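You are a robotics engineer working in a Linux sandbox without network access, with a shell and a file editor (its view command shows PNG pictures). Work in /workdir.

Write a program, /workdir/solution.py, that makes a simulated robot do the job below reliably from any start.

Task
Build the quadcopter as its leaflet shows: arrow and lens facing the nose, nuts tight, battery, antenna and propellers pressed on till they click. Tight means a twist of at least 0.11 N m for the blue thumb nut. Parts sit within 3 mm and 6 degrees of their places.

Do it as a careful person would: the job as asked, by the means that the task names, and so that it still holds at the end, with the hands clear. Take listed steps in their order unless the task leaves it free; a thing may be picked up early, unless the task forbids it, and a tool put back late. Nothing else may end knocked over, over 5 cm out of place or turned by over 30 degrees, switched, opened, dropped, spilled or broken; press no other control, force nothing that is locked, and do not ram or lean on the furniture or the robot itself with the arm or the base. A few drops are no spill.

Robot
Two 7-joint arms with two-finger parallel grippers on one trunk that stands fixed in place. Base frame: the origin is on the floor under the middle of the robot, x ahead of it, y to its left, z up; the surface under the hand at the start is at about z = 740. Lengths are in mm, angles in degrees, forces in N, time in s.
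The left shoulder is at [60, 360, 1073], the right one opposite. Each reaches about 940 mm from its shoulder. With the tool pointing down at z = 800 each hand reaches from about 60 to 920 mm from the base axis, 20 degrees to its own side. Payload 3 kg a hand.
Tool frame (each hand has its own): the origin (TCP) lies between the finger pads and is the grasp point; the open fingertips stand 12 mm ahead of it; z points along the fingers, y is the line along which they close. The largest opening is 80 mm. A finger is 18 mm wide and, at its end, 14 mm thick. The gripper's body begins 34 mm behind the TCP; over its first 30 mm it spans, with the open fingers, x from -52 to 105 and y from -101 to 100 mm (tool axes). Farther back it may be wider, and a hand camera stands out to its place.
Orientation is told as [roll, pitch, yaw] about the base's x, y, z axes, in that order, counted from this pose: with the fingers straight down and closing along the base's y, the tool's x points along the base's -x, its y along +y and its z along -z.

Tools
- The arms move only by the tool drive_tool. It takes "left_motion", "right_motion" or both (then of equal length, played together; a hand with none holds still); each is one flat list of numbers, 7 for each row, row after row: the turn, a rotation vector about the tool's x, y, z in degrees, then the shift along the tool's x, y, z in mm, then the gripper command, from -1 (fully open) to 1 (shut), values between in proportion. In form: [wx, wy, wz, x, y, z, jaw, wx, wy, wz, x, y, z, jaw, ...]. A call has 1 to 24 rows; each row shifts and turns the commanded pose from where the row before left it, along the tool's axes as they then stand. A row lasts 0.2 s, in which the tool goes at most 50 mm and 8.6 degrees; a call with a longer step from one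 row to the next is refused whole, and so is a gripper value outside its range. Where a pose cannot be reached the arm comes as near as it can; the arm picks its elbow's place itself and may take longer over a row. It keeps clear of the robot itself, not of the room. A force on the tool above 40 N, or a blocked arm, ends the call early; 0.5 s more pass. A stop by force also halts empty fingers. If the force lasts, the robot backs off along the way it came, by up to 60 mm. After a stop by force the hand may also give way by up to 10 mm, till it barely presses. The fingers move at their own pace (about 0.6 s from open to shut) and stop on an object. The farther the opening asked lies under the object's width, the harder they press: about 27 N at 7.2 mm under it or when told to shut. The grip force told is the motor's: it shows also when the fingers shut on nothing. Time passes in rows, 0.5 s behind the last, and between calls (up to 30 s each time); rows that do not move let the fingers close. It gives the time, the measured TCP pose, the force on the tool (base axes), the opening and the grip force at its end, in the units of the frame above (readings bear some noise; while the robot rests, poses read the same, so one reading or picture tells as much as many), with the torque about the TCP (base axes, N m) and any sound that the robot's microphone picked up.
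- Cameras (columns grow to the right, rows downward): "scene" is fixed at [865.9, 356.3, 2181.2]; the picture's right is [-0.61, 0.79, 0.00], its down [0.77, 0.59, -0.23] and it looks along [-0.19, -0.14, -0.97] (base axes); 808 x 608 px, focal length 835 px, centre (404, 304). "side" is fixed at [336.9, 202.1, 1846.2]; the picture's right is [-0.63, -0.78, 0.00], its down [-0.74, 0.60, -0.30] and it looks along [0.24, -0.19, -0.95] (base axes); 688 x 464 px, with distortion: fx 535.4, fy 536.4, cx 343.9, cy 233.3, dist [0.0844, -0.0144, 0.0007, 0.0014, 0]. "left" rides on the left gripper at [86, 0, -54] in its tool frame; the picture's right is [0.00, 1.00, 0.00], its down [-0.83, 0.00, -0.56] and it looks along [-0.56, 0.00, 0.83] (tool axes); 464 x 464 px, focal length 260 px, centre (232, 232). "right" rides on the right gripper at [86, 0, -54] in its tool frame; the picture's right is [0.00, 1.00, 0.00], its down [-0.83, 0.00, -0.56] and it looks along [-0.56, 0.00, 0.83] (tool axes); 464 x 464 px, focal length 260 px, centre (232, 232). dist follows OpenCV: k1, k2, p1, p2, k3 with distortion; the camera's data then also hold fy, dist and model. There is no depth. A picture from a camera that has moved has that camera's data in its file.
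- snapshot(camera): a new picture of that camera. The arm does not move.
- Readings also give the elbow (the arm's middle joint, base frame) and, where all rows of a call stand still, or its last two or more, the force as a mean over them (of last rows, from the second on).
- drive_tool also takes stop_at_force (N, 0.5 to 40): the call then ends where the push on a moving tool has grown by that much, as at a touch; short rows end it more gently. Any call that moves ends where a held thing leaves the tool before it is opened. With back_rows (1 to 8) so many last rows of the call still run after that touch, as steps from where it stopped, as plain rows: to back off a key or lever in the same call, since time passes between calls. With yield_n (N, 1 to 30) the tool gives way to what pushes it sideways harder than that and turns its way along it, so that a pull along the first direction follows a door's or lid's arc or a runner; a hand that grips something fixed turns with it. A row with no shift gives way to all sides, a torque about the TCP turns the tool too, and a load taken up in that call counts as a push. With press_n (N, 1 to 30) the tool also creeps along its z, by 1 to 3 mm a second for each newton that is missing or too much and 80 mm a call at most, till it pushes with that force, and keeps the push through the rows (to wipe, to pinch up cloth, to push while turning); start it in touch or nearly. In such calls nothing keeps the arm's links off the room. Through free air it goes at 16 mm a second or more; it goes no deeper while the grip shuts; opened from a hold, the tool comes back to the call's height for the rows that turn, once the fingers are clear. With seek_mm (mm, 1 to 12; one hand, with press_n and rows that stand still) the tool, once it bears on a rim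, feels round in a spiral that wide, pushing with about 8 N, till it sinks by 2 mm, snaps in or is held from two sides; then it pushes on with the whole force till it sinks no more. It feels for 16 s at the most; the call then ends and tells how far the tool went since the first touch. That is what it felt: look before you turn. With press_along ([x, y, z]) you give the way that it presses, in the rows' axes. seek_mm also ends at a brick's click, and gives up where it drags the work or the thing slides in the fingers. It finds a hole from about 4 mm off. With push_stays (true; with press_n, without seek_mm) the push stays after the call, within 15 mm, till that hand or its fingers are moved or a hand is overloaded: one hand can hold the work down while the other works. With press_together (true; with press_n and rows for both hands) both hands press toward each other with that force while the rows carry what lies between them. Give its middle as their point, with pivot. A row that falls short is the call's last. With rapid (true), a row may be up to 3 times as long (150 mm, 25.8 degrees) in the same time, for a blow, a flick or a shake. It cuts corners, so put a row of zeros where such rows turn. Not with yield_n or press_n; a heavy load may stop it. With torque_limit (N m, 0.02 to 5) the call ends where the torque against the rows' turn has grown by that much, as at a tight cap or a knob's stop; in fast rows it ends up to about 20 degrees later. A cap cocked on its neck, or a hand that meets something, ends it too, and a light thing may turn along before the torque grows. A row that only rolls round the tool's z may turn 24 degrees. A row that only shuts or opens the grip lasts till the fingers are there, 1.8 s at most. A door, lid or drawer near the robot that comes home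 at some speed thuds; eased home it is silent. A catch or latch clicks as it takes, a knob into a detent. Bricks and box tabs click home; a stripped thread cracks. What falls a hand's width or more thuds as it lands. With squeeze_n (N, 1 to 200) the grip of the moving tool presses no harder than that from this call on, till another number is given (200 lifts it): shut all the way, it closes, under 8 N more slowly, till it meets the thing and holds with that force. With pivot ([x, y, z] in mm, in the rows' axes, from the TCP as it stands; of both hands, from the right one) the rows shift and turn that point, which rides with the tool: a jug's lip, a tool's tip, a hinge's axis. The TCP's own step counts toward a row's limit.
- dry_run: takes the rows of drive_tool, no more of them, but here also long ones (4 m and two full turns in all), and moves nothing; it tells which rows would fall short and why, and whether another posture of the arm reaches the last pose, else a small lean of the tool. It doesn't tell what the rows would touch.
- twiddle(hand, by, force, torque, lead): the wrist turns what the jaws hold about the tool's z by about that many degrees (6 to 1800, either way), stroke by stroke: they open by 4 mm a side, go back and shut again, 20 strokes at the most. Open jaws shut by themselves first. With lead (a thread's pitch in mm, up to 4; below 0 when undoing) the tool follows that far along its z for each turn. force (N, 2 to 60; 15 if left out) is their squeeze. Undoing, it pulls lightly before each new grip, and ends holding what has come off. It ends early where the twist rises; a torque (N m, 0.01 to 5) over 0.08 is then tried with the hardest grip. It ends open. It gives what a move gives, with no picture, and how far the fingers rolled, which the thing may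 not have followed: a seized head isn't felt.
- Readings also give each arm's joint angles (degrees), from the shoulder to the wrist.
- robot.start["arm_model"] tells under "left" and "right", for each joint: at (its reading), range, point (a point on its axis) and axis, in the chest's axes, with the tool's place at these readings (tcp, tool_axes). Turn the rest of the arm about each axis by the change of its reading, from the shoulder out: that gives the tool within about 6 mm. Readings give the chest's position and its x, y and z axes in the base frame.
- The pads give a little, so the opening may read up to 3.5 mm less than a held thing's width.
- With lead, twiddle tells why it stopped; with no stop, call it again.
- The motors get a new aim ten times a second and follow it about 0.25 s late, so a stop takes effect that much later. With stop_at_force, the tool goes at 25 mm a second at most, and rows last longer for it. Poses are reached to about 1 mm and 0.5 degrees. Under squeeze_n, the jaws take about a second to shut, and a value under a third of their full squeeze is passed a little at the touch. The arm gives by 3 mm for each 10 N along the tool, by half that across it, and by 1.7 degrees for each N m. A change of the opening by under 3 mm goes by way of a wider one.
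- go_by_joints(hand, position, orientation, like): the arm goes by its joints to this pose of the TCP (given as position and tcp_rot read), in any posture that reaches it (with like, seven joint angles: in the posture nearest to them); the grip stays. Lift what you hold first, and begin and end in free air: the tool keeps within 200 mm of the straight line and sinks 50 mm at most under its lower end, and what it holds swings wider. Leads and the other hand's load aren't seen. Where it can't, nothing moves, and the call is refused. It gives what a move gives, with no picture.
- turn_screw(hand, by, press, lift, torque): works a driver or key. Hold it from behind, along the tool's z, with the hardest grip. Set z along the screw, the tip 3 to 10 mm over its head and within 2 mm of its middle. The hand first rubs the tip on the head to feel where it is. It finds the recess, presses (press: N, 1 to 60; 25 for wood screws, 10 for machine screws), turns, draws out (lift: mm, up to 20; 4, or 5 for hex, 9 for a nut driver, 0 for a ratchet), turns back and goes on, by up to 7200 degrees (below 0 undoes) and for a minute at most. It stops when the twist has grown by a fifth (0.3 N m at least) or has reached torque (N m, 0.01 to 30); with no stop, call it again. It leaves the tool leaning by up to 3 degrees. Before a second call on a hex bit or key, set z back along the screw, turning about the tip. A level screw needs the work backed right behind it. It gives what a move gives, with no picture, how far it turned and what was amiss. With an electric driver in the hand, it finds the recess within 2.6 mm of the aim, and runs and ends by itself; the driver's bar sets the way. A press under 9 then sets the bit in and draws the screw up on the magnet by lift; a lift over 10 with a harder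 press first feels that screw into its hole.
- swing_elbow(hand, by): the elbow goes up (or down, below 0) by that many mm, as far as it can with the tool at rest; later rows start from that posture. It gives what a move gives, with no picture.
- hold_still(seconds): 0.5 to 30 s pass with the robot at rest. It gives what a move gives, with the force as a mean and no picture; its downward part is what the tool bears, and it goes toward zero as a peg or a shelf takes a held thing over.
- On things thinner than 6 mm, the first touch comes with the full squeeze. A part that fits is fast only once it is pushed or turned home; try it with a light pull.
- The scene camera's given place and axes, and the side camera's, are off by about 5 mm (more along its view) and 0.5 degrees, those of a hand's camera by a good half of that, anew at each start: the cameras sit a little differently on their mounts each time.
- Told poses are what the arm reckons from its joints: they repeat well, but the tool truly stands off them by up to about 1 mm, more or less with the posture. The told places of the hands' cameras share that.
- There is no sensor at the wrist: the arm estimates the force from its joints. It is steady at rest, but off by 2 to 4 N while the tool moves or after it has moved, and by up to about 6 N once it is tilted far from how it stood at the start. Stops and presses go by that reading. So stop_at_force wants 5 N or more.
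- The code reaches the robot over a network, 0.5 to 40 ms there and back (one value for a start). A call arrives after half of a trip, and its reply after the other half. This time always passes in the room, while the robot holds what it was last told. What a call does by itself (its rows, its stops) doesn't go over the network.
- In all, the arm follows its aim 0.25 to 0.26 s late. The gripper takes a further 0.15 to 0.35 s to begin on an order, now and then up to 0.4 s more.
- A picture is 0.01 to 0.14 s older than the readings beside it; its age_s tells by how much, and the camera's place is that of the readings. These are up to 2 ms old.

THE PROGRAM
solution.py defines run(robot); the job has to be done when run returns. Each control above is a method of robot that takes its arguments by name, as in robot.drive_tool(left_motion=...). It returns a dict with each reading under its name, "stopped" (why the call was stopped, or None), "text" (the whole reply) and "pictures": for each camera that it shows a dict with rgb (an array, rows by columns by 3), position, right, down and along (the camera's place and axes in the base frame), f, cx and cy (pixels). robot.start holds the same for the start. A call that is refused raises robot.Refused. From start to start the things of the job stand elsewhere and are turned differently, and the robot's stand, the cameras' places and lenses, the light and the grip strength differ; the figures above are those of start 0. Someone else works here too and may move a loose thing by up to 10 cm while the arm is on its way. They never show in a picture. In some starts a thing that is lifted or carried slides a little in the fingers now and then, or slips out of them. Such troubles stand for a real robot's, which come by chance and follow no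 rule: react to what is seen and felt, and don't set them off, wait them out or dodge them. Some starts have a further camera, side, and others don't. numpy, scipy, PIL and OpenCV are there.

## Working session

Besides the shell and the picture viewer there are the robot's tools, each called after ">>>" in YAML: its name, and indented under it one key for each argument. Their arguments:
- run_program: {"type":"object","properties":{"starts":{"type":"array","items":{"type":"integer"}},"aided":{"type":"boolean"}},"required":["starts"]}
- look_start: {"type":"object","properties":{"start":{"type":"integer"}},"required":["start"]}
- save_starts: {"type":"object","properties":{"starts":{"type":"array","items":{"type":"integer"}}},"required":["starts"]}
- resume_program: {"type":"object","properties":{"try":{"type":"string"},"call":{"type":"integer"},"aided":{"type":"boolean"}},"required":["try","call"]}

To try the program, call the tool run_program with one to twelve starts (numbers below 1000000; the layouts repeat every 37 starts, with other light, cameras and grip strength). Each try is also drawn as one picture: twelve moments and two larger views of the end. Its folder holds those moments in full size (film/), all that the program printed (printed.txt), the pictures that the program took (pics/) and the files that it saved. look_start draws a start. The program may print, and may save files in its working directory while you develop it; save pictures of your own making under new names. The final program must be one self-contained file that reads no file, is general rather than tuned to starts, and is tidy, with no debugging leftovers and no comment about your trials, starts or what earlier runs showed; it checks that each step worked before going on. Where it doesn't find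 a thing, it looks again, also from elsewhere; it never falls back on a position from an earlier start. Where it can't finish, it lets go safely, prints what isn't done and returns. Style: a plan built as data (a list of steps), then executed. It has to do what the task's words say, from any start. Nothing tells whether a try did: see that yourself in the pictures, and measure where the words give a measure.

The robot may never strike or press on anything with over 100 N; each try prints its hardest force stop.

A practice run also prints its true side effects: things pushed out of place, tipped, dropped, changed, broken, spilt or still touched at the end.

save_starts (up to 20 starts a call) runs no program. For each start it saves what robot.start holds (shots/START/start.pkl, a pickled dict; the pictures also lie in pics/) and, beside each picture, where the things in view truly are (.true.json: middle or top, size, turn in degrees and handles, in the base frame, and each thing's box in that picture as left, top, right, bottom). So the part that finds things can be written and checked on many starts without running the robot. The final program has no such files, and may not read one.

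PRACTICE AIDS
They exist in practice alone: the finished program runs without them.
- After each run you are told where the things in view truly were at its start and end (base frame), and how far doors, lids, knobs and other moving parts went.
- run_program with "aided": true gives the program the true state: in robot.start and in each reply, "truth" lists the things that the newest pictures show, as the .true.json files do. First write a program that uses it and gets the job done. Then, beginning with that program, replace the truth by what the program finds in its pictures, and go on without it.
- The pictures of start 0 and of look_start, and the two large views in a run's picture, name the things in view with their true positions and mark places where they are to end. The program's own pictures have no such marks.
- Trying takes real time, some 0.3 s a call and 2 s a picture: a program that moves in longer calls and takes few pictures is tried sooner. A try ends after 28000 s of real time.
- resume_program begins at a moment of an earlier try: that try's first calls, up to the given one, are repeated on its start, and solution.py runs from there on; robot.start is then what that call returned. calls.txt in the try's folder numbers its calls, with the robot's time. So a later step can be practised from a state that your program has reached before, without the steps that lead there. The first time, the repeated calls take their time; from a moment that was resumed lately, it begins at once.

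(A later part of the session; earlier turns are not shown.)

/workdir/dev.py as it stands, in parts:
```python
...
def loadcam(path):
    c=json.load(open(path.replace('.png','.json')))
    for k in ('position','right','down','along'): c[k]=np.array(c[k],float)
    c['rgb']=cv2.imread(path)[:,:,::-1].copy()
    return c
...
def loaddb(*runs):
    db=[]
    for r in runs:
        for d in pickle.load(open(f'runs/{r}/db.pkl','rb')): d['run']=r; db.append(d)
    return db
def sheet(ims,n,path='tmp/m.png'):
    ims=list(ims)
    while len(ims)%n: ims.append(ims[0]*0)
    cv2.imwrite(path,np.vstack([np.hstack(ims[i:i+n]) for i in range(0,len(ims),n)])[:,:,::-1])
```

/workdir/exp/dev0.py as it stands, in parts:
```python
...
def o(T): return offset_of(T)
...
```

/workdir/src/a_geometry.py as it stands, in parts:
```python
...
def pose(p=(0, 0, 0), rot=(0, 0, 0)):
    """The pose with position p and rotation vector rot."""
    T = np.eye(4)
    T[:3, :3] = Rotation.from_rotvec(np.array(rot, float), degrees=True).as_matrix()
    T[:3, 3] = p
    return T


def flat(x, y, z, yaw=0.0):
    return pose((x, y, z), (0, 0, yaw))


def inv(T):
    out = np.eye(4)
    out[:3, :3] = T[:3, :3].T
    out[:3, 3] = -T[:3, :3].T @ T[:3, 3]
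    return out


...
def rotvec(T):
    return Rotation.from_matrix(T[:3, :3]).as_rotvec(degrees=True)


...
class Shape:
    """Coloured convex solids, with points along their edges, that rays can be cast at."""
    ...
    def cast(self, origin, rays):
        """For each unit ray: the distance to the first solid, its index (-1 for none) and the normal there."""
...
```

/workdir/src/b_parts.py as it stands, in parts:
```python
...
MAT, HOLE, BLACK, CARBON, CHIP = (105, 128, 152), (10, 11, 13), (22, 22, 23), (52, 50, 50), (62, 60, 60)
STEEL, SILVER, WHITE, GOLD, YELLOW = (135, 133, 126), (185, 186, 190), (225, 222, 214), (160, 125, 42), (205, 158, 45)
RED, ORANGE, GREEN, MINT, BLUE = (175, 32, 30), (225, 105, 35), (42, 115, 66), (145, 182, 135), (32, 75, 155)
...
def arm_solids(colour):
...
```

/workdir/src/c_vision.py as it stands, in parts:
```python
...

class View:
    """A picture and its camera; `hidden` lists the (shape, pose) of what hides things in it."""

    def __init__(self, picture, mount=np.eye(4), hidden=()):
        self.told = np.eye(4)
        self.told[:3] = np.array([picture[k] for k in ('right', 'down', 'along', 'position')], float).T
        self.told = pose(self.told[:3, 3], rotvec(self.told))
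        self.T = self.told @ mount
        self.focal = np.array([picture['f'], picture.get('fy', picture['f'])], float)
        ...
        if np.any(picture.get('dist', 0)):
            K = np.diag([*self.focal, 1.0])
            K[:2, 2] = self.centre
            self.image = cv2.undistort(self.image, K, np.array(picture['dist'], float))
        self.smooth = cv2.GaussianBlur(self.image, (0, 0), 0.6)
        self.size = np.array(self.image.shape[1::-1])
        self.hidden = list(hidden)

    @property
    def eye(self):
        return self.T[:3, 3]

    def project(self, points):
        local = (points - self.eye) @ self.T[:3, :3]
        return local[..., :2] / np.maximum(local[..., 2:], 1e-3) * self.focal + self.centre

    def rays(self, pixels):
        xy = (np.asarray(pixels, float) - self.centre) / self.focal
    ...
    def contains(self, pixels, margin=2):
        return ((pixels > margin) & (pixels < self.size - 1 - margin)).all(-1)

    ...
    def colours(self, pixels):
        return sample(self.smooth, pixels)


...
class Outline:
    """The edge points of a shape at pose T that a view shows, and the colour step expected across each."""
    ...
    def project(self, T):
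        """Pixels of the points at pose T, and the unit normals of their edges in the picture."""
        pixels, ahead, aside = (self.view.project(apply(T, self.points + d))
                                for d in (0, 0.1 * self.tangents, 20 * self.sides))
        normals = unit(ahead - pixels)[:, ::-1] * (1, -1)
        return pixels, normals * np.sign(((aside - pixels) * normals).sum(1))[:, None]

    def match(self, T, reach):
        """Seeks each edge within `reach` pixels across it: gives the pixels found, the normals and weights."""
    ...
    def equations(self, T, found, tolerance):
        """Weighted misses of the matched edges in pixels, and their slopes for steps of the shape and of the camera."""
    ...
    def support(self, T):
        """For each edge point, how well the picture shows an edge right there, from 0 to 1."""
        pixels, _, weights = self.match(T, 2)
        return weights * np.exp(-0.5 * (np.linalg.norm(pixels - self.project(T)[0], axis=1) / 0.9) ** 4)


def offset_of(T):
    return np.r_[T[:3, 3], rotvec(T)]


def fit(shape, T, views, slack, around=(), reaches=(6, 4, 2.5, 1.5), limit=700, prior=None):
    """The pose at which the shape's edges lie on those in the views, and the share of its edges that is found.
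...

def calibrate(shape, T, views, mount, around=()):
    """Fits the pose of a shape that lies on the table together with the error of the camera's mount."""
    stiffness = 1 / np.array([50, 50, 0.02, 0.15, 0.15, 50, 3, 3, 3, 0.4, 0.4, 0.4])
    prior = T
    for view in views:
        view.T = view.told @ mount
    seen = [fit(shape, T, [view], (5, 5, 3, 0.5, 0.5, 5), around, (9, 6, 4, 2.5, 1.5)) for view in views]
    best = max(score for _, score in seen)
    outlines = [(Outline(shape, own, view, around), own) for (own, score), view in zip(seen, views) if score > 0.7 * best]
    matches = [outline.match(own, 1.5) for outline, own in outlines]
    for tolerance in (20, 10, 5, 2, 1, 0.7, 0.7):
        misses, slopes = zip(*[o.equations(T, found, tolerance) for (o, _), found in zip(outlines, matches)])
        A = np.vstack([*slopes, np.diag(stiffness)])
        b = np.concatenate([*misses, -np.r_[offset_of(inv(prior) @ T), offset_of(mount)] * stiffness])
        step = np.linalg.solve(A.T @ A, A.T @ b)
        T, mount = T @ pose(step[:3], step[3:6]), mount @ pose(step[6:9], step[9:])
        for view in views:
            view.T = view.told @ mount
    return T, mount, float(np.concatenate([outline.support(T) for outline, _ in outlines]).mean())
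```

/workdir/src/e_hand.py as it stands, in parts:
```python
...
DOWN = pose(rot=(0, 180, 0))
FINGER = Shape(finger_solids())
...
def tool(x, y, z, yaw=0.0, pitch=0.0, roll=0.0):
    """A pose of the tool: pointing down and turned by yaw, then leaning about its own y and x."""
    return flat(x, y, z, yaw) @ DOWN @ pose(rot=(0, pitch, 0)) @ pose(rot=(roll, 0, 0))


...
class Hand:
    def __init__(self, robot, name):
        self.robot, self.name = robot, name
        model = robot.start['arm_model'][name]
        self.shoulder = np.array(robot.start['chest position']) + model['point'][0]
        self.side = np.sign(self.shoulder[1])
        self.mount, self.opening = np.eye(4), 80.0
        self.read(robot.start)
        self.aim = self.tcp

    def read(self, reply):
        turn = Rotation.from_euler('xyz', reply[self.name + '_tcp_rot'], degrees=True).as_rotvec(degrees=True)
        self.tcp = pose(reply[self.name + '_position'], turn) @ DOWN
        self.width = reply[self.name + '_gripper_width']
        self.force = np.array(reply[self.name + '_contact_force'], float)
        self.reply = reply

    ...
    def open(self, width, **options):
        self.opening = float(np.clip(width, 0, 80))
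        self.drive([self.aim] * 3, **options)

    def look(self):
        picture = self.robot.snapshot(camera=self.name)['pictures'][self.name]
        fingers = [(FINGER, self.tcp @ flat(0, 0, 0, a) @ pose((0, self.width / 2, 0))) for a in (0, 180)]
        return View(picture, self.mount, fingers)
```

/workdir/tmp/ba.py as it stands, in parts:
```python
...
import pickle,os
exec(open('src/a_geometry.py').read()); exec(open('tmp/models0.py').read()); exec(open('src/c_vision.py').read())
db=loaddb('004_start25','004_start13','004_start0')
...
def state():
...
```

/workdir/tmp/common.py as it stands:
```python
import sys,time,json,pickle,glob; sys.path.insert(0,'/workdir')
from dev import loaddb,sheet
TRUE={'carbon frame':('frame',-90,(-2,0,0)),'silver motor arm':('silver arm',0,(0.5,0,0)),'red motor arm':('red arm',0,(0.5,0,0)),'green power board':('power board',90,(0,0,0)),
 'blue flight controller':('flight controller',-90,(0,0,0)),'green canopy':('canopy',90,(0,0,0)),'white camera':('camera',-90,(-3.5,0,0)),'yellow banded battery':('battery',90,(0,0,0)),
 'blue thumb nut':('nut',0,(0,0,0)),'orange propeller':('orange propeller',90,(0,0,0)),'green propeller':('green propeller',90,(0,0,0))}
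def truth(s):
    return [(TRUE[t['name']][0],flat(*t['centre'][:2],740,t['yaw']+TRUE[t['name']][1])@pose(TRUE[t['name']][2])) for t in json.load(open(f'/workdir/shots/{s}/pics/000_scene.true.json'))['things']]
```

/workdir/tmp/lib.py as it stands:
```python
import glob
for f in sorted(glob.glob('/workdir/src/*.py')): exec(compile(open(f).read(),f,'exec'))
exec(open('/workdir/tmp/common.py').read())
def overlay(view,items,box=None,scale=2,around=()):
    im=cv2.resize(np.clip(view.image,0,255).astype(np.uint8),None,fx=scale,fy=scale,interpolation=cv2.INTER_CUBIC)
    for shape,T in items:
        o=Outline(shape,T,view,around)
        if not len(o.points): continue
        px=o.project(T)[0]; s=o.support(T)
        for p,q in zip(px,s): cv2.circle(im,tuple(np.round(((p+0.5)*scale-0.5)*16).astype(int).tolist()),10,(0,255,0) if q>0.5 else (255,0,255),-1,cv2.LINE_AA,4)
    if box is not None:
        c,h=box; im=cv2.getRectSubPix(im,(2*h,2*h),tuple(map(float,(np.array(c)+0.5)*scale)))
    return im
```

```bash
cd /workdir && cat runs/008_start0/printed.txt
```

```text
--- [ 0.04  0.52  0.2  -0.13  0.06 -0.19]
still [-0.16  0.82 -0.5  -0.25  0.13  0.01]
still [-0.06  0.82 -0.5  -0.25  0.13  0.01]
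still [-0.06  0.92 -0.5  -0.25  0.13  0.01]
hold  [-0.06  0.92 -0.5  -0.25  0.13  0.01]
down  [-0.16  0.82 -0.3  -0.25  0.13  0.01]
still [-0.06  1.02 -0.2  -0.25  0.13  0.01]
still [-0.06  1.02 -0.1  -0.25  0.13  0.01]
again [ 0.24  0.82  0.   -0.25  0.13  0.01]
again [ 0.34  0.82 -0.1  -0.25  0.13  0.01]
slow  [ 0.04  0.72  0.2  -0.25  0.13  0.01]
slow  [ 0.14  0.82  0.3  -0.25  0.13  0.01]
slow  [ 0.24  1.32 -0.5  -0.25  0.13  0.01]
slow  [ 0.24  1.02 -0.3  -0.25  0.13  0.01]
--- [ 0.24  0.38  0.1   0.22  0.06 -0.33]
still [ 0.04  0.48 -0.1   0.22  0.06 -0.23]
still [ 0.14  0.48 -0.1   0.22  0.06 -0.23]
still [ 0.14  0.48 -0.1   0.22  0.06 -0.23]
hold  [ 0.14  0.48 -0.1   0.22  0.06 -0.23]
down  [ 0.14  0.98  0.2   0.22  0.06 -0.23]
still [ 0.34  1.08 -0.5   0.22  0.06 -0.23]
still [ 0.34  1.08 -0.4   0.22  0.06 -0.23]
again [ 0.34  1.08 -0.1   0.22  0.06 -0.23]
again [ 0.34  0.78 -0.3   0.15  0.13 -0.23]
slow  [ 0.24  0.88 -0.6   0.22  0.06 -0.23]
slow  [ 0.34  0.78 -0.1   0.22  0.06 -0.23]
slow  [ 0.14  0.98  0.    0.22  0.06 -0.23]
slow  [ 0.14  0.88  0.1   0.22  0.06 -0.23]
--- [-0.09  0.99 -1.1   0.41  0.05  0.03]
still [ 0.21  0.59 -0.3   0.21  0.08 -0.27]
still [ 0.21  0.59 -0.4   0.21  0.08 -0.27]
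still [ 0.21  0.59 -0.3   0.21  0.08 -0.27]
hold  [ 0.21  0.59 -0.4   0.21  0.08 -0.27]
down  [ 0.11  0.69 -0.4   0.21  0.08 -0.27]
still [ 0.11  0.69 -0.3   0.21  0.08 -0.27]
still [ 0.21  0.69 -0.2   0.21  0.08 -0.27]
again [ 0.21  0.69 -0.2   0.21  0.08 -0.27]
again [ 0.21  0.69 -0.6   0.21  0.08 -0.27]
slow  [ 0.31  0.69 -0.5   0.21  0.08 -0.27]
slow  [ 0.11  0.59 -0.9   0.21  0.08 -0.27]
slow  [ 0.11  0.99 -0.1   0.21  0.08 -0.27]
slow  [ 0.21  0.79 -0.3   0.21  0.08 -0.27]
--- [-0.59  0.51 -0.4   0.17  0.14  0.17]
still [-0.09  0.61 -0.2  -0.01  0.22 -0.03]
still [-0.09  0.71 -0.3  -0.01  0.22 -0.03]
still [-0.09  0.71 -0.2  -0.01  0.22 -0.03]
hold  [-0.09  0.71 -0.2  -0.01  0.22 -0.03]
down  [ 0.61  0.81 -0.9  -0.01  0.22 -0.13]
still [ 0.61  1.01 -0.6  -0.01  0.22 -0.03]
still [ 0.61  1.01 -0.6  -0.01  0.22 -0.03]
again [ 0.11  0.51 -0.4  -0.01  0.22 -0.03]
again [ 0.21  0.71 -0.5  -0.01  0.22 -0.13]
slow  [ 0.21  0.51 -0.6  -0.01  0.22 -0.13]
slow  [ 0.41  0.71 -0.7  -0.01  0.22 -0.13]
slow  [ 0.61  0.71 -0.7  -0.01  0.22 -0.03]
slow  [ 0.51  0.71 -0.7  -0.01  0.22 -0.03]
--- [ 0.25 -0.22 -0.3   0.13  0.06 -0.24]
still [ 0.45  0.28 -0.3  -0.06  0.13 -0.04]
still [ 0.45  0.28 -0.3  -0.06  0.13 -0.04]
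still [ 0.45  0.28 -0.3  -0.06  0.13 -0.04]
hold  [ 0.45  0.28 -0.3  -0.06  0.13 -0.04]
down  [-0.05  0.38 -0.6  -0.06  0.13 -0.04]
still [ 0.05  0.58 -0.7  -0.06  0.13 -0.04]
still [ 0.05  0.58 -0.6  -0.06  0.13 -0.04]
again [ 0.15  0.78 -0.3  -0.06  0.13 -0.04]
again [-0.05  1.18 -0.6  -0.06  0.13 -0.04]
slow  [ 0.45  0.88 -0.8  -0.06  0.13 -0.04]
slow  [ 0.35  1.18 -0.8  -0.06  0.13 -0.04]
slow  [ 0.35  1.28 -1.   -0.06  0.13 -0.04]
slow  [ 0.35  1.38 -0.3  -0.06  0.13 -0.04]
```

```bash
cd /workdir && cat > tmp/t2.py <<'EOF'
exec(open('/workdir/tmp/lib.py').read())
from dev import loadcam
np.set_printoptions(suppress=True,precision=2,linewidth=200)
st=pickle.load(open('runs/007_start0/state.pkl','rb')); s0=pickle.load(open('shots/0/start.pkl','rb'))
class Rb: start=s0
h=Hand(Rb,'left'); C=inv(h.tcp)@View(s0['pictures']['left']).told; print(C)
print({k:v for k,v in s0['pictures']['left'].items() if k!='rgb'})
ims=[]
for n,col in ((32,RED),(36,RED),(38,RED),(40,RED),(55,SILVER),(59,SILVER),(61,SILVER),(78,SILVER),(82,SILVER),(84,SILVER)):
    c=loadcam(f'runs/007_start0/pics/{n:03d}_left.png'); v=View(c,st['mount']); tcp=v.told@inv(C)
    v.hidden=[(FINGER,tcp@flat(0,0,0,a)@pose((0,15.5/2,0))) for a in (0,180)]
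    S=Shape(arm_solids(col))
    T,s=max([fit(S,tcp@inv(tool(-17,0,15,a)),[v],(3,3,1,2,2,3)) for a in (0,180)],key=lambda r:r[1])
    print(n,offset_of(inv(T)@tcp@DOWN),round(s,2),c.get('age_s'))
    if n in (32,36,55,59,78,82): ims.append(overlay(v,[(S,T)],scale=1))
sheet(ims,3)
EOF
python tmp/t2.py
```

```text
[[  0.    -0.83  -0.56  87.4 ]
 [  1.     0.     0.     0.1 ]
 [ -0.    -0.56   0.83 -54.8 ]
 [  0.     0.     0.     1.  ]]
{'position': array([ 464.1,  353.9, 1046.6]), 'right': array([-0.,  1.,  0.]), 'down': array([0.83, 0.  , 0.56]), 'along': array([ 0.56,  0.  , -0.83]), 'f': 259.9, 'cx': 232.0, 'cy': 232.0, 'age_s': 0.099}
32 [-16.1   -0.62  15.16   0.13   0.04  -1.4 ] 0.75 0.089
36 [-16.08  -0.64  15.21   0.09  -0.11  -1.42] 0.73 0.08
38 [-15.99  -0.61  15.18  -0.1   -0.26  -1.41] 0.66 0.076
40 [-16.09  -0.63  15.22   0.13  -0.13  -1.43] 0.65 0.096
55 [-17.99   0.21  14.61   0.5    0.1  178.76] 0.71 0.098
59 [-18.01   0.2   14.65   0.36   0.32 178.79] 0.71 0.098
61 [-18.01   0.21  14.62   0.37   0.16 178.76] 0.7 0.071
78 [-14.89  -0.3   14.03  -0.2    0.42   0.41] 0.68 0.097
82 [-14.69  -0.28  13.92  -0.21   0.25   0.38] 0.78 0.087
84 [-14.71  -0.29  13.95  -0.23   0.24   0.38] 0.7 0.097
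```

```bash
cd /workdir && cat > tmp/t3.py <<'EOF'
exec(open('/workdir/tmp/lib.py').read())
np.set_printoptions(suppress=True,precision=2,linewidth=200)
for r in ('004_start25','004_start0','006_start0'):
  print(r)
  for d in loaddb(r)[:14]:
    if 'R' not in d: continue
    tcp=np.eye(4); tcp[:3,:3]=d['R']; tcp[:3,3]=d['p']
    print(d['h'],offset_of(inv(tcp)@View(d['cam']).told))
for s in range(6):
    s0=pickle.load(open(f'shots/{s}/start.pkl','rb'))
    class Rb: start=s0
    for n in ('left','right'):
        h=Hand(Rb,n); print(s,n,offset_of(inv(h.tcp)@View(s0['pictures'][n]).told))
EOF
python tmp/t3.py; cat runs/007_start0/pics/036_left.json
```

```text
004_start25
left [ 86.3   -1.22 -54.5  -26.64 -26.82  87.07]
left [ 86.57  -1.61 -54.6  -26.7  -26.82  87.07]
left [ 88.05   0.15 -54.8  -26.82 -26.68  87.07]
left [ 88.05   0.15 -54.6  -26.8  -26.7   87.05]
left [ 86.08   1.62 -54.51 -26.96 -26.8   87.1 ]
left [ 86.09   2.02 -54.69 -26.98 -26.8   87.03]
left [ 84.39  -0.05 -54.85 -26.84 -26.96  87.06]
left [ 84.35   0.05 -54.41 -26.78 -26.9   87.04]
left [ 86.4    1.57 -54.67 -27.   -26.76  87.03]
left [ 86.36  -1.73 -54.8  -26.7  -26.79  87.05]
left [ 86.36  -1.89 -54.65 -26.71 -26.8   87.03]
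left [ 88.2    0.2  -54.54 -26.82 -26.64  87.08]
left [ 87.98   0.5  -54.59 -26.81 -26.65  87.07]
left [ 85.96   1.85 -55.   -26.87 -26.79  87.02]
004_start0
right [ 85.2    0.75 -54.3  -26.8  -26.68  87.04]
right [ 85.41   0.46 -54.4  -26.77 -26.71  86.96]
right [ 85.8   -0.95 -54.5  -26.9  -26.75  87.01]
right [ 85.9   -0.9  -54.2  -26.87 -26.78  87.02]
right [ 86.99  -0.38 -54.25 -26.81 -26.8   86.94]
right [ 87.39   0.01 -54.   -26.86 -26.86  86.95]
right [ 86.81   1.15 -54.4  -26.73 -26.84  86.98]
right [ 86.6    0.86 -54.5  -26.73 -26.82  86.92]
right [ 86.9   -0.5  -53.65 -26.74 -26.85  86.96]
right [ 85.11  -0.21 -54.15 -26.76 -26.71  86.96]
right [ 84.93  -0.22 -54.4  -26.84 -26.71  86.99]
right [ 86.49  -1.24 -54.4  -26.91 -26.83  86.92]
right [ 86.24  -1.31 -54.25 -26.89 -26.76  87.02]
right [ 87.04   0.14 -54.5  -26.82 -26.77  86.98]
006_start0
left [ 87.7   -0.43 -54.7  -26.78 -26.76  86.98]
right [ 85.9   -1.01 -54.49 -26.86 -26.79  86.97]
left [ 87.49  -0.07 -54.02 -26.86 -26.8   86.96]
right [ 86.16  -0.82 -54.22 -26.83 -26.82  86.99]
left [ 87.38  -0.28 -54.28 -26.83 -26.85  86.92]
right [ 85.92  -1.07 -54.07 -26.86 -26.76  86.96]
left [ 87.72  -0.13 -54.17 -26.79 -26.78  86.94]
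right [ 85.97  -1.21 -54.28 -26.82 -26.79  86.94]
left [ 87.65   0.04 -54.1  -26.83 -26.79  86.98]
right [ 86.06  -1.02 -54.76 -26.8  -26.76  87.02]
left [ 87.31  -0.33 -54.09 -26.87 -26.75  86.98]
right [ 85.87  -1.18 -54.51 -26.86 -26.81  86.95]
left [ 87.3   -0.2  -54.13 -26.8  -26.73  86.98]
right [ 85.89  -0.98 -54.63 -26.8  -26.75  87.04]
0 left [ 87.4    0.1  -54.8  -26.85 -26.76  87.01]
0 right [ 85.7   -1.   -54.2  -26.84 -26.74  87.03]
1 left [ 84.6   -0.2  -54.6  -26.66 -26.7   87.04]
1 right [ 86.7    1.4  -54.4  -26.71 -26.73  87.11]
2 left [ 85.1   -0.6  -54.7  -26.81 -26.77  87.15]
2 right [ 85.8    1.4  -54.2  -26.8  -26.75  87.19]
3 left [ 84.99  -0.4  -54.35 -26.82 -26.87  86.96]
3 right [ 86.     1.55 -54.1  -26.85 -26.78  86.94]
4 left [ 84.9    1.35 -54.55 -26.93 -26.84  87.01]
4 right [ 87.5    0.8  -54.3  -26.9  -26.78  87.06]
5 left [ 84.8   -0.15 -54.75 -26.84 -26.86  87.13]
5 right [ 86.7    1.21 -54.2  -26.76 -26.81  87.11]
{"position": [369.2, 71.1, 853.2], "right": [-0.6846, 0.7289, 0.0024], "down": [0.6023, 0.5639, 0.565], "along": [0.4105, 0.3883, -0.8251], "f": 259.9, "cx": 232.0, "cy": 232.0, "age_s": 0.08}
```

```bash
cd /workdir
python - <<'EOF'
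import re
s=open('src/c_vision.py').read()
a=s.index('class View:'); b=s.index('    @property\n    def eye')
s=s[:a]+'''def told_pose(picture):
    T = np.eye(4)
    T[:3] = np.array([picture[k] for k in ('right', 'down', 'along', 'position')], float).T
    return pose(T[:3, 3], rotvec(T))


class Camera:
    """A hand's camera: its nominal pose on the tool, the error of that, and the gains that undo its colour cast."""

    def __init__(self, nominal):
        self.nominal, self.error, self.gains = nominal, np.eye(4), np.ones(3)


class View:
    """A picture taken with the tool at tcp; `hidden` lists the (shape, pose) of what hides things in it."""

    def __init__(self, picture, camera, tcp, hidden=()):
        self.camera, self.tcp, self.hidden = camera, tcp, list(hidden)
        self.focal = np.array([picture['f'], picture.get('fy', picture['f'])], float)
        self.centre = np.array([picture['cx'], picture['cy']], float) - 0.5
        self.image = np.asarray(picture['rgb'], np.float32)
        self.smooth = cv2.GaussianBlur(self.image, (0, 0), 0.6)
        self.size = np.array(self.image.shape[1::-1])

    @property
    def T(self):
        return self.tcp @ self.camera.nominal @ self.camera.error

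'''+s[b:]
a=s.index('def calibrate(')
s=s[:a]+'''def calibrate(shape, T, views, around=()):
    """Fits the pose of a shape that lies on the table together with the error of the camera's mount."""
    stiffness = 1 / np.array([50, 50, 0.02, 0.15, 0.15, 50, 3.5, 3.5, 3.5, 0.4, 0.4, 0.4])
    camera, prior = views[0].camera, T
    seen = [fit(shape, T, [view], (5, 5, 3, 0.5, 0.5, 5), around, (12, 9, 6, 4, 2.5, 1.5)) for view in views]
    best = max(score for _, score in seen)
    outlines = [(Outline(shape, own, view, around), own) for (own, score), view in zip(seen, views) if score > 0.7 * best]
    matches = [outline.match(own, 1.5) for outline, own in outlines]
    for tolerance in (20, 10, 5, 2, 1, 0.7, 0.7):
        misses, slopes = zip(*[o.equations(T, found, tolerance) for (o, _), found in zip(outlines, matches)])
        A = np.vstack([*slopes, np.diag(stiffness)])
        b = np.concatenate([*misses, -np.r_[offset_of(inv(prior) @ T), offset_of(camera.error)] * stiffness])
        step = np.linalg.solve(A.T @ A, A.T @ b)
        T, camera.error = T @ pose(step[:3], step[3:6]), camera.error @ pose(step[6:9], step[9:])
    return T, float(np.concatenate([outline.support(T) for outline, _ in outlines]).mean())
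'''
open('src/c_vision.py','w').write(s)
s=open('src/e_hand.py').read()
s=s.replace("""        self.mount, self.opening = np.eye(4), 80.0
        self.read(robot.start)
        self.aim = self.tcp
""","""        self.read(robot.start)
        self.aim, self.opening = self.tcp, 80.0
        self.camera = Camera(inv(self.tcp) @ told_pose(robot.start['pictures'][name]))
""").replace("View(picture, self.mount, fingers)","View(picture, self.camera, self.tcp, fingers)")
open('src/e_hand.py','w').write(s)
EOF
cat >> tmp/lib.py <<'EOF'
np.set_printoptions(suppress=True,precision=2,linewidth=200)
def fingers(tcp,w): return [(FINGER,tcp@flat(0,0,0,a)@pose((0,w/2,0))) for a in (0,180)]
def dbviews(run):
    cams={}; out=[]
    for d in loaddb(run):
        if 'R' not in d: continue
        tcp=np.eye(4); tcp[:3,:3]=d['R']; tcp[:3,3]=d['p']
        cam=cams.setdefault(d['h'],Camera(inv(tcp)@told_pose(d['cam'])))
        v=View(d['cam'],cam,tcp,fingers(tcp,d['w'])); v.name=d['name']; v.h=d['h']; out.append(v)
    return out
EOF
cat > tmp/t4.py <<'EOF'
exec(open('/workdir/tmp/lib.py').read())
ims=[]
for s in (0,7,21):
    vs=dbviews(f'006_start{s}')
    ims+=[vs[i].image.astype(np.uint8) for i in (0,5,9,12)]
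sheet(ims,4)
EOF
python tmp/t4.py
```

```text
(no output)
```

```bash
cd /workdir && cat tmp/st.py
```

```text
import sys,time; sys.path.insert(0,'/workdir')
from dev import loaddb,sheet
for f in ('a_geometry','b_parts','c_vision'): exec(open(f'src/{f}.py').read())
def stereo(a,b):
    # a on the left of b, in the picture's sense; b is turned and shifted into a's rows
    base=b.eye-a.eye; x=unit(base); z=unit(a.T[:3,2]-x*(a.T[:3,2]@x)); R=np.c_[x,np.cross(z,x),z]
    uv=np.stack(np.meshgrid(np.arange(-64,464.),np.arange(464.)),-1); rays=np.dstack([(uv-a.centre)/a.focal,np.ones(uv.shape[:2])])@R.T
    ims=[sample(v.image,v.project(v.eye+rays*100)) for v in (a,b)]
    ims=[np.clip(i*110/i.mean(),0,255).astype(np.uint8) for i in ims]
    d=cv2.StereoSGBM_create(16,80,5,P1=300,P2=2400,disp12MaxDiff=1,uniquenessRatio=8,speckleWindowSize=40,speckleRange=1,mode=cv2.STEREO_SGBM_MODE_HH).compute(*ims)/16
    depth=np.where(d>=16,a.focal[0]*np.linalg.norm(base)/np.maximum(d,1),np.nan)
    return ims[0],a.eye+rays*depth[...,None]
if __name__=='__main__':
  out=[]
  for r in ('006_start7',):
    db=loaddb(r)
    for i in (0,1,8,9,12,13):
        a,b=View(db[i]['cam']),View(db[i+2]['cam']); t=time.time()
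        im,P=stereo(a,b); h=P[...,2]-740
        col=cv2.applyColorMap(np.clip(np.sqrt(np.clip(np.nan_to_num(h)+10,0,400))*14,0,255).astype('uint8'),cv2.COLORMAP_TURBO)[:,:,::-1].copy(); col[np.isnan(h)]=0
        out+=[im[::-1,:63:-1],col[::-1,:63:-1]]
  print(time.time()-t); sheet([cv2.resize(o,(400,400),interpolation=cv2.INTER_AREA) for o in out],4)
```

View /workdir/tmp/m.png

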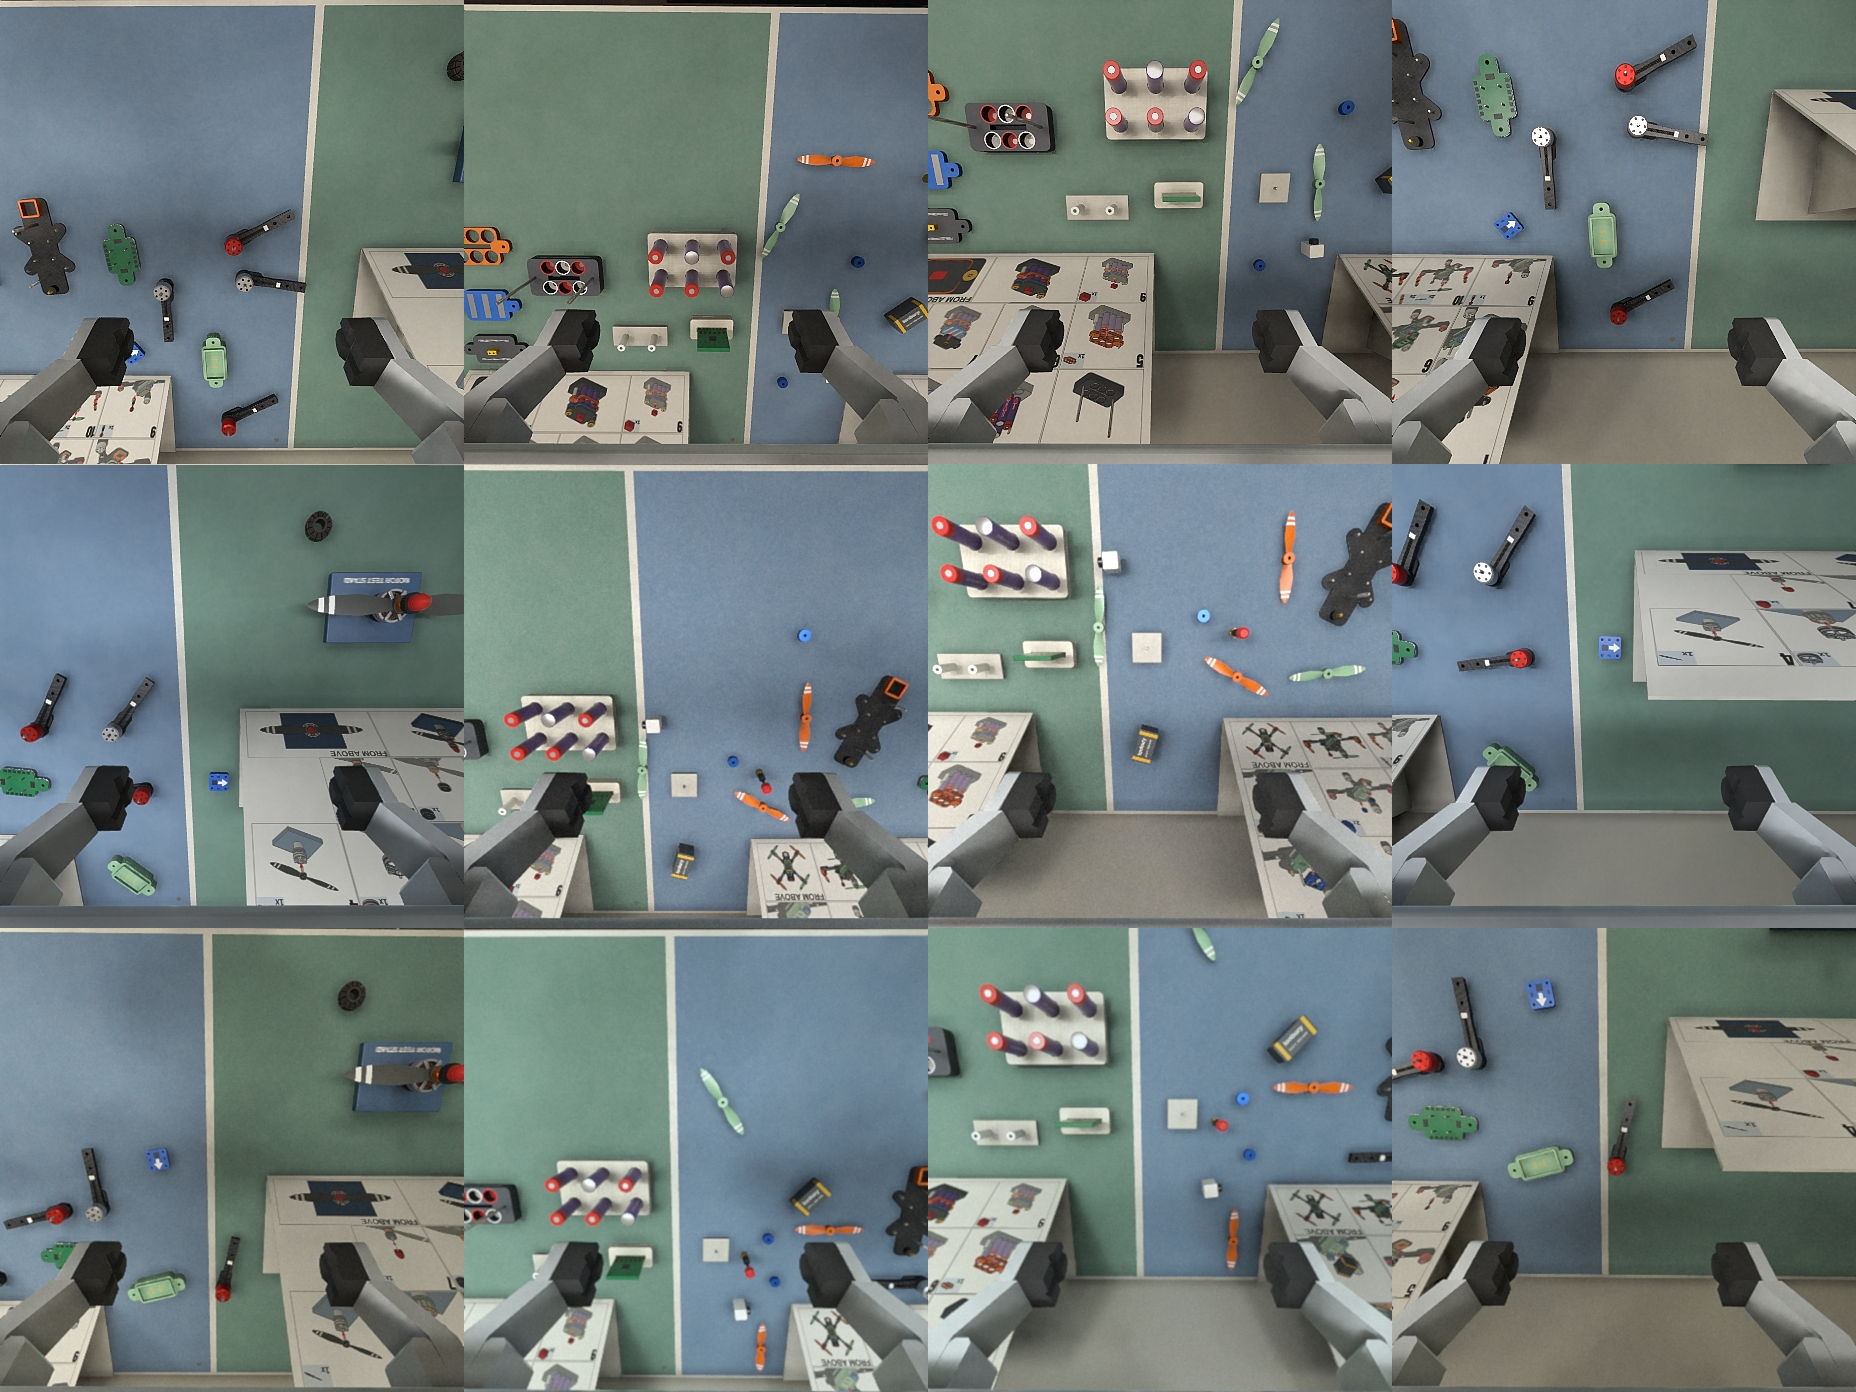

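```bash
cd /workdir && cat > tmp/t5.py <<'EOF'
exec(open('/workdir/tmp/lib.py').read())
for s in (0,4,7,14,21,25):
    vs=dbviews(f'006_start{s}')
    for h,sg in (('left',1),('right',-1)):
        V=[v for v in vs if v.h==h]
        def col(v,x0,x1,y0,y1):
            P=np.array([(x,y,740) for x in np.arange(x0,x1,8) for y in np.arange(y0,y1,8)]); px=v.project(P); ok=v.contains(px)&(px[:,1]<300)
            return v.colours(px[ok])
        blue=np.vstack([col(v,330,650,-250,250) for v in V]); med=np.median(blue,0); g=np.array(MAT)/med
        v=V[0] if sg>0 else V[2]
        gr=col(v,330,480,*sorted((sg*570,sg*680)))*g; bl=col(v,330,480,*sorted((sg*200,sg*300)))*g
        ch=lambda c: np.log(c[:,[0,2]]/c[:,1:2])
        b=blue*g; 
        print(s,h,med,'green',np.median(gr,0)*128/np.median(bl,0)[1],np.median(ch(gr),0),ch(gr).std(0),'blue',np.percentile(ch(b),[10,50,90],axis=0).T.ravel())
EOF
python tmp/t5.py
```

```text
0 left [106.46 121.43 134.25] green [ 96.62 123.22 114.99] [-0.24 -0.07] [0.01 0.01] blue [-0.22 -0.2  -0.06  0.03  0.18  0.19]
0 right [102.03 114.67 127.39] green [114.29 145.63 135.22] [-0.24 -0.07] [0.01 0.01] blue [-0.22 -0.2  -0.18  0.11  0.17  0.18]
4 left [104.93 122.01 137.25] green [ 87.18 111.22 102.31] [-0.24 -0.08] [0.12 0.02] blue [-0.21 -0.2  -0.05  0.04  0.17  0.18]
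4 right [103.23 107.93 115.08] green [130.92 166.82 155.13] [-0.24 -0.07] [0.14 0.02] blue [-0.21 -0.2  -0.04  0.03  0.17  0.18]
7 left [110.19 132.   155.97] green [64.01 77.99 84.75] [-0.24  0.03] [0.22 0.16] blue [-0.21 -0.2  -0.08  0.1   0.17  0.18]
7 right [114.9  133.01 150.58] green [115.62 147.89 140.62] [-0.25 -0.05] [0.01 0.01] blue [-0.22 -0.2  -0.05  0.06  0.17  0.19]
14 left [ 96.25 112.41 129.05] green [ 95.65 121.92 113.06] [-0.25 -0.08] [0.04 0.01] blue [-0.22 -0.21 -0.05  0.07  0.17  0.19]
14 right [104.77 128.18 149.29] green [119.3  152.79 143.66] [-0.25 -0.06] [0.01 0.  ] blue [-0.21 -0.2  -0.17  0.16  0.17  0.18]
21 left [113.16 130.88 143.6 ] green [65.94 80.51 85.13] [-0.25 -0.03] [0.09 0.14] blue [-0.21 -0.2  -0.14  0.11  0.17  0.18]
21 right [108.56 132.78 151.08] green [110.06 138.87 131.52] [-0.24 -0.06] [0.01 0.01] blue [-0.21 -0.2  -0.1   0.09  0.18  0.19]
25 left [104.98 120.69 137.11] green [75.7  93.2  97.71] [-0.24 -0.04] [0.08 0.14] blue [-0.22 -0.2  -0.08  0.04  0.17  0.18]
25 right [111.98 126.55 139.76] green [114.9  147.79 138.26] [-0.25 -0.07] [0.01 0.  ] blue [-0.22 -0.21 -0.1   0.02  0.17  0.18]
```

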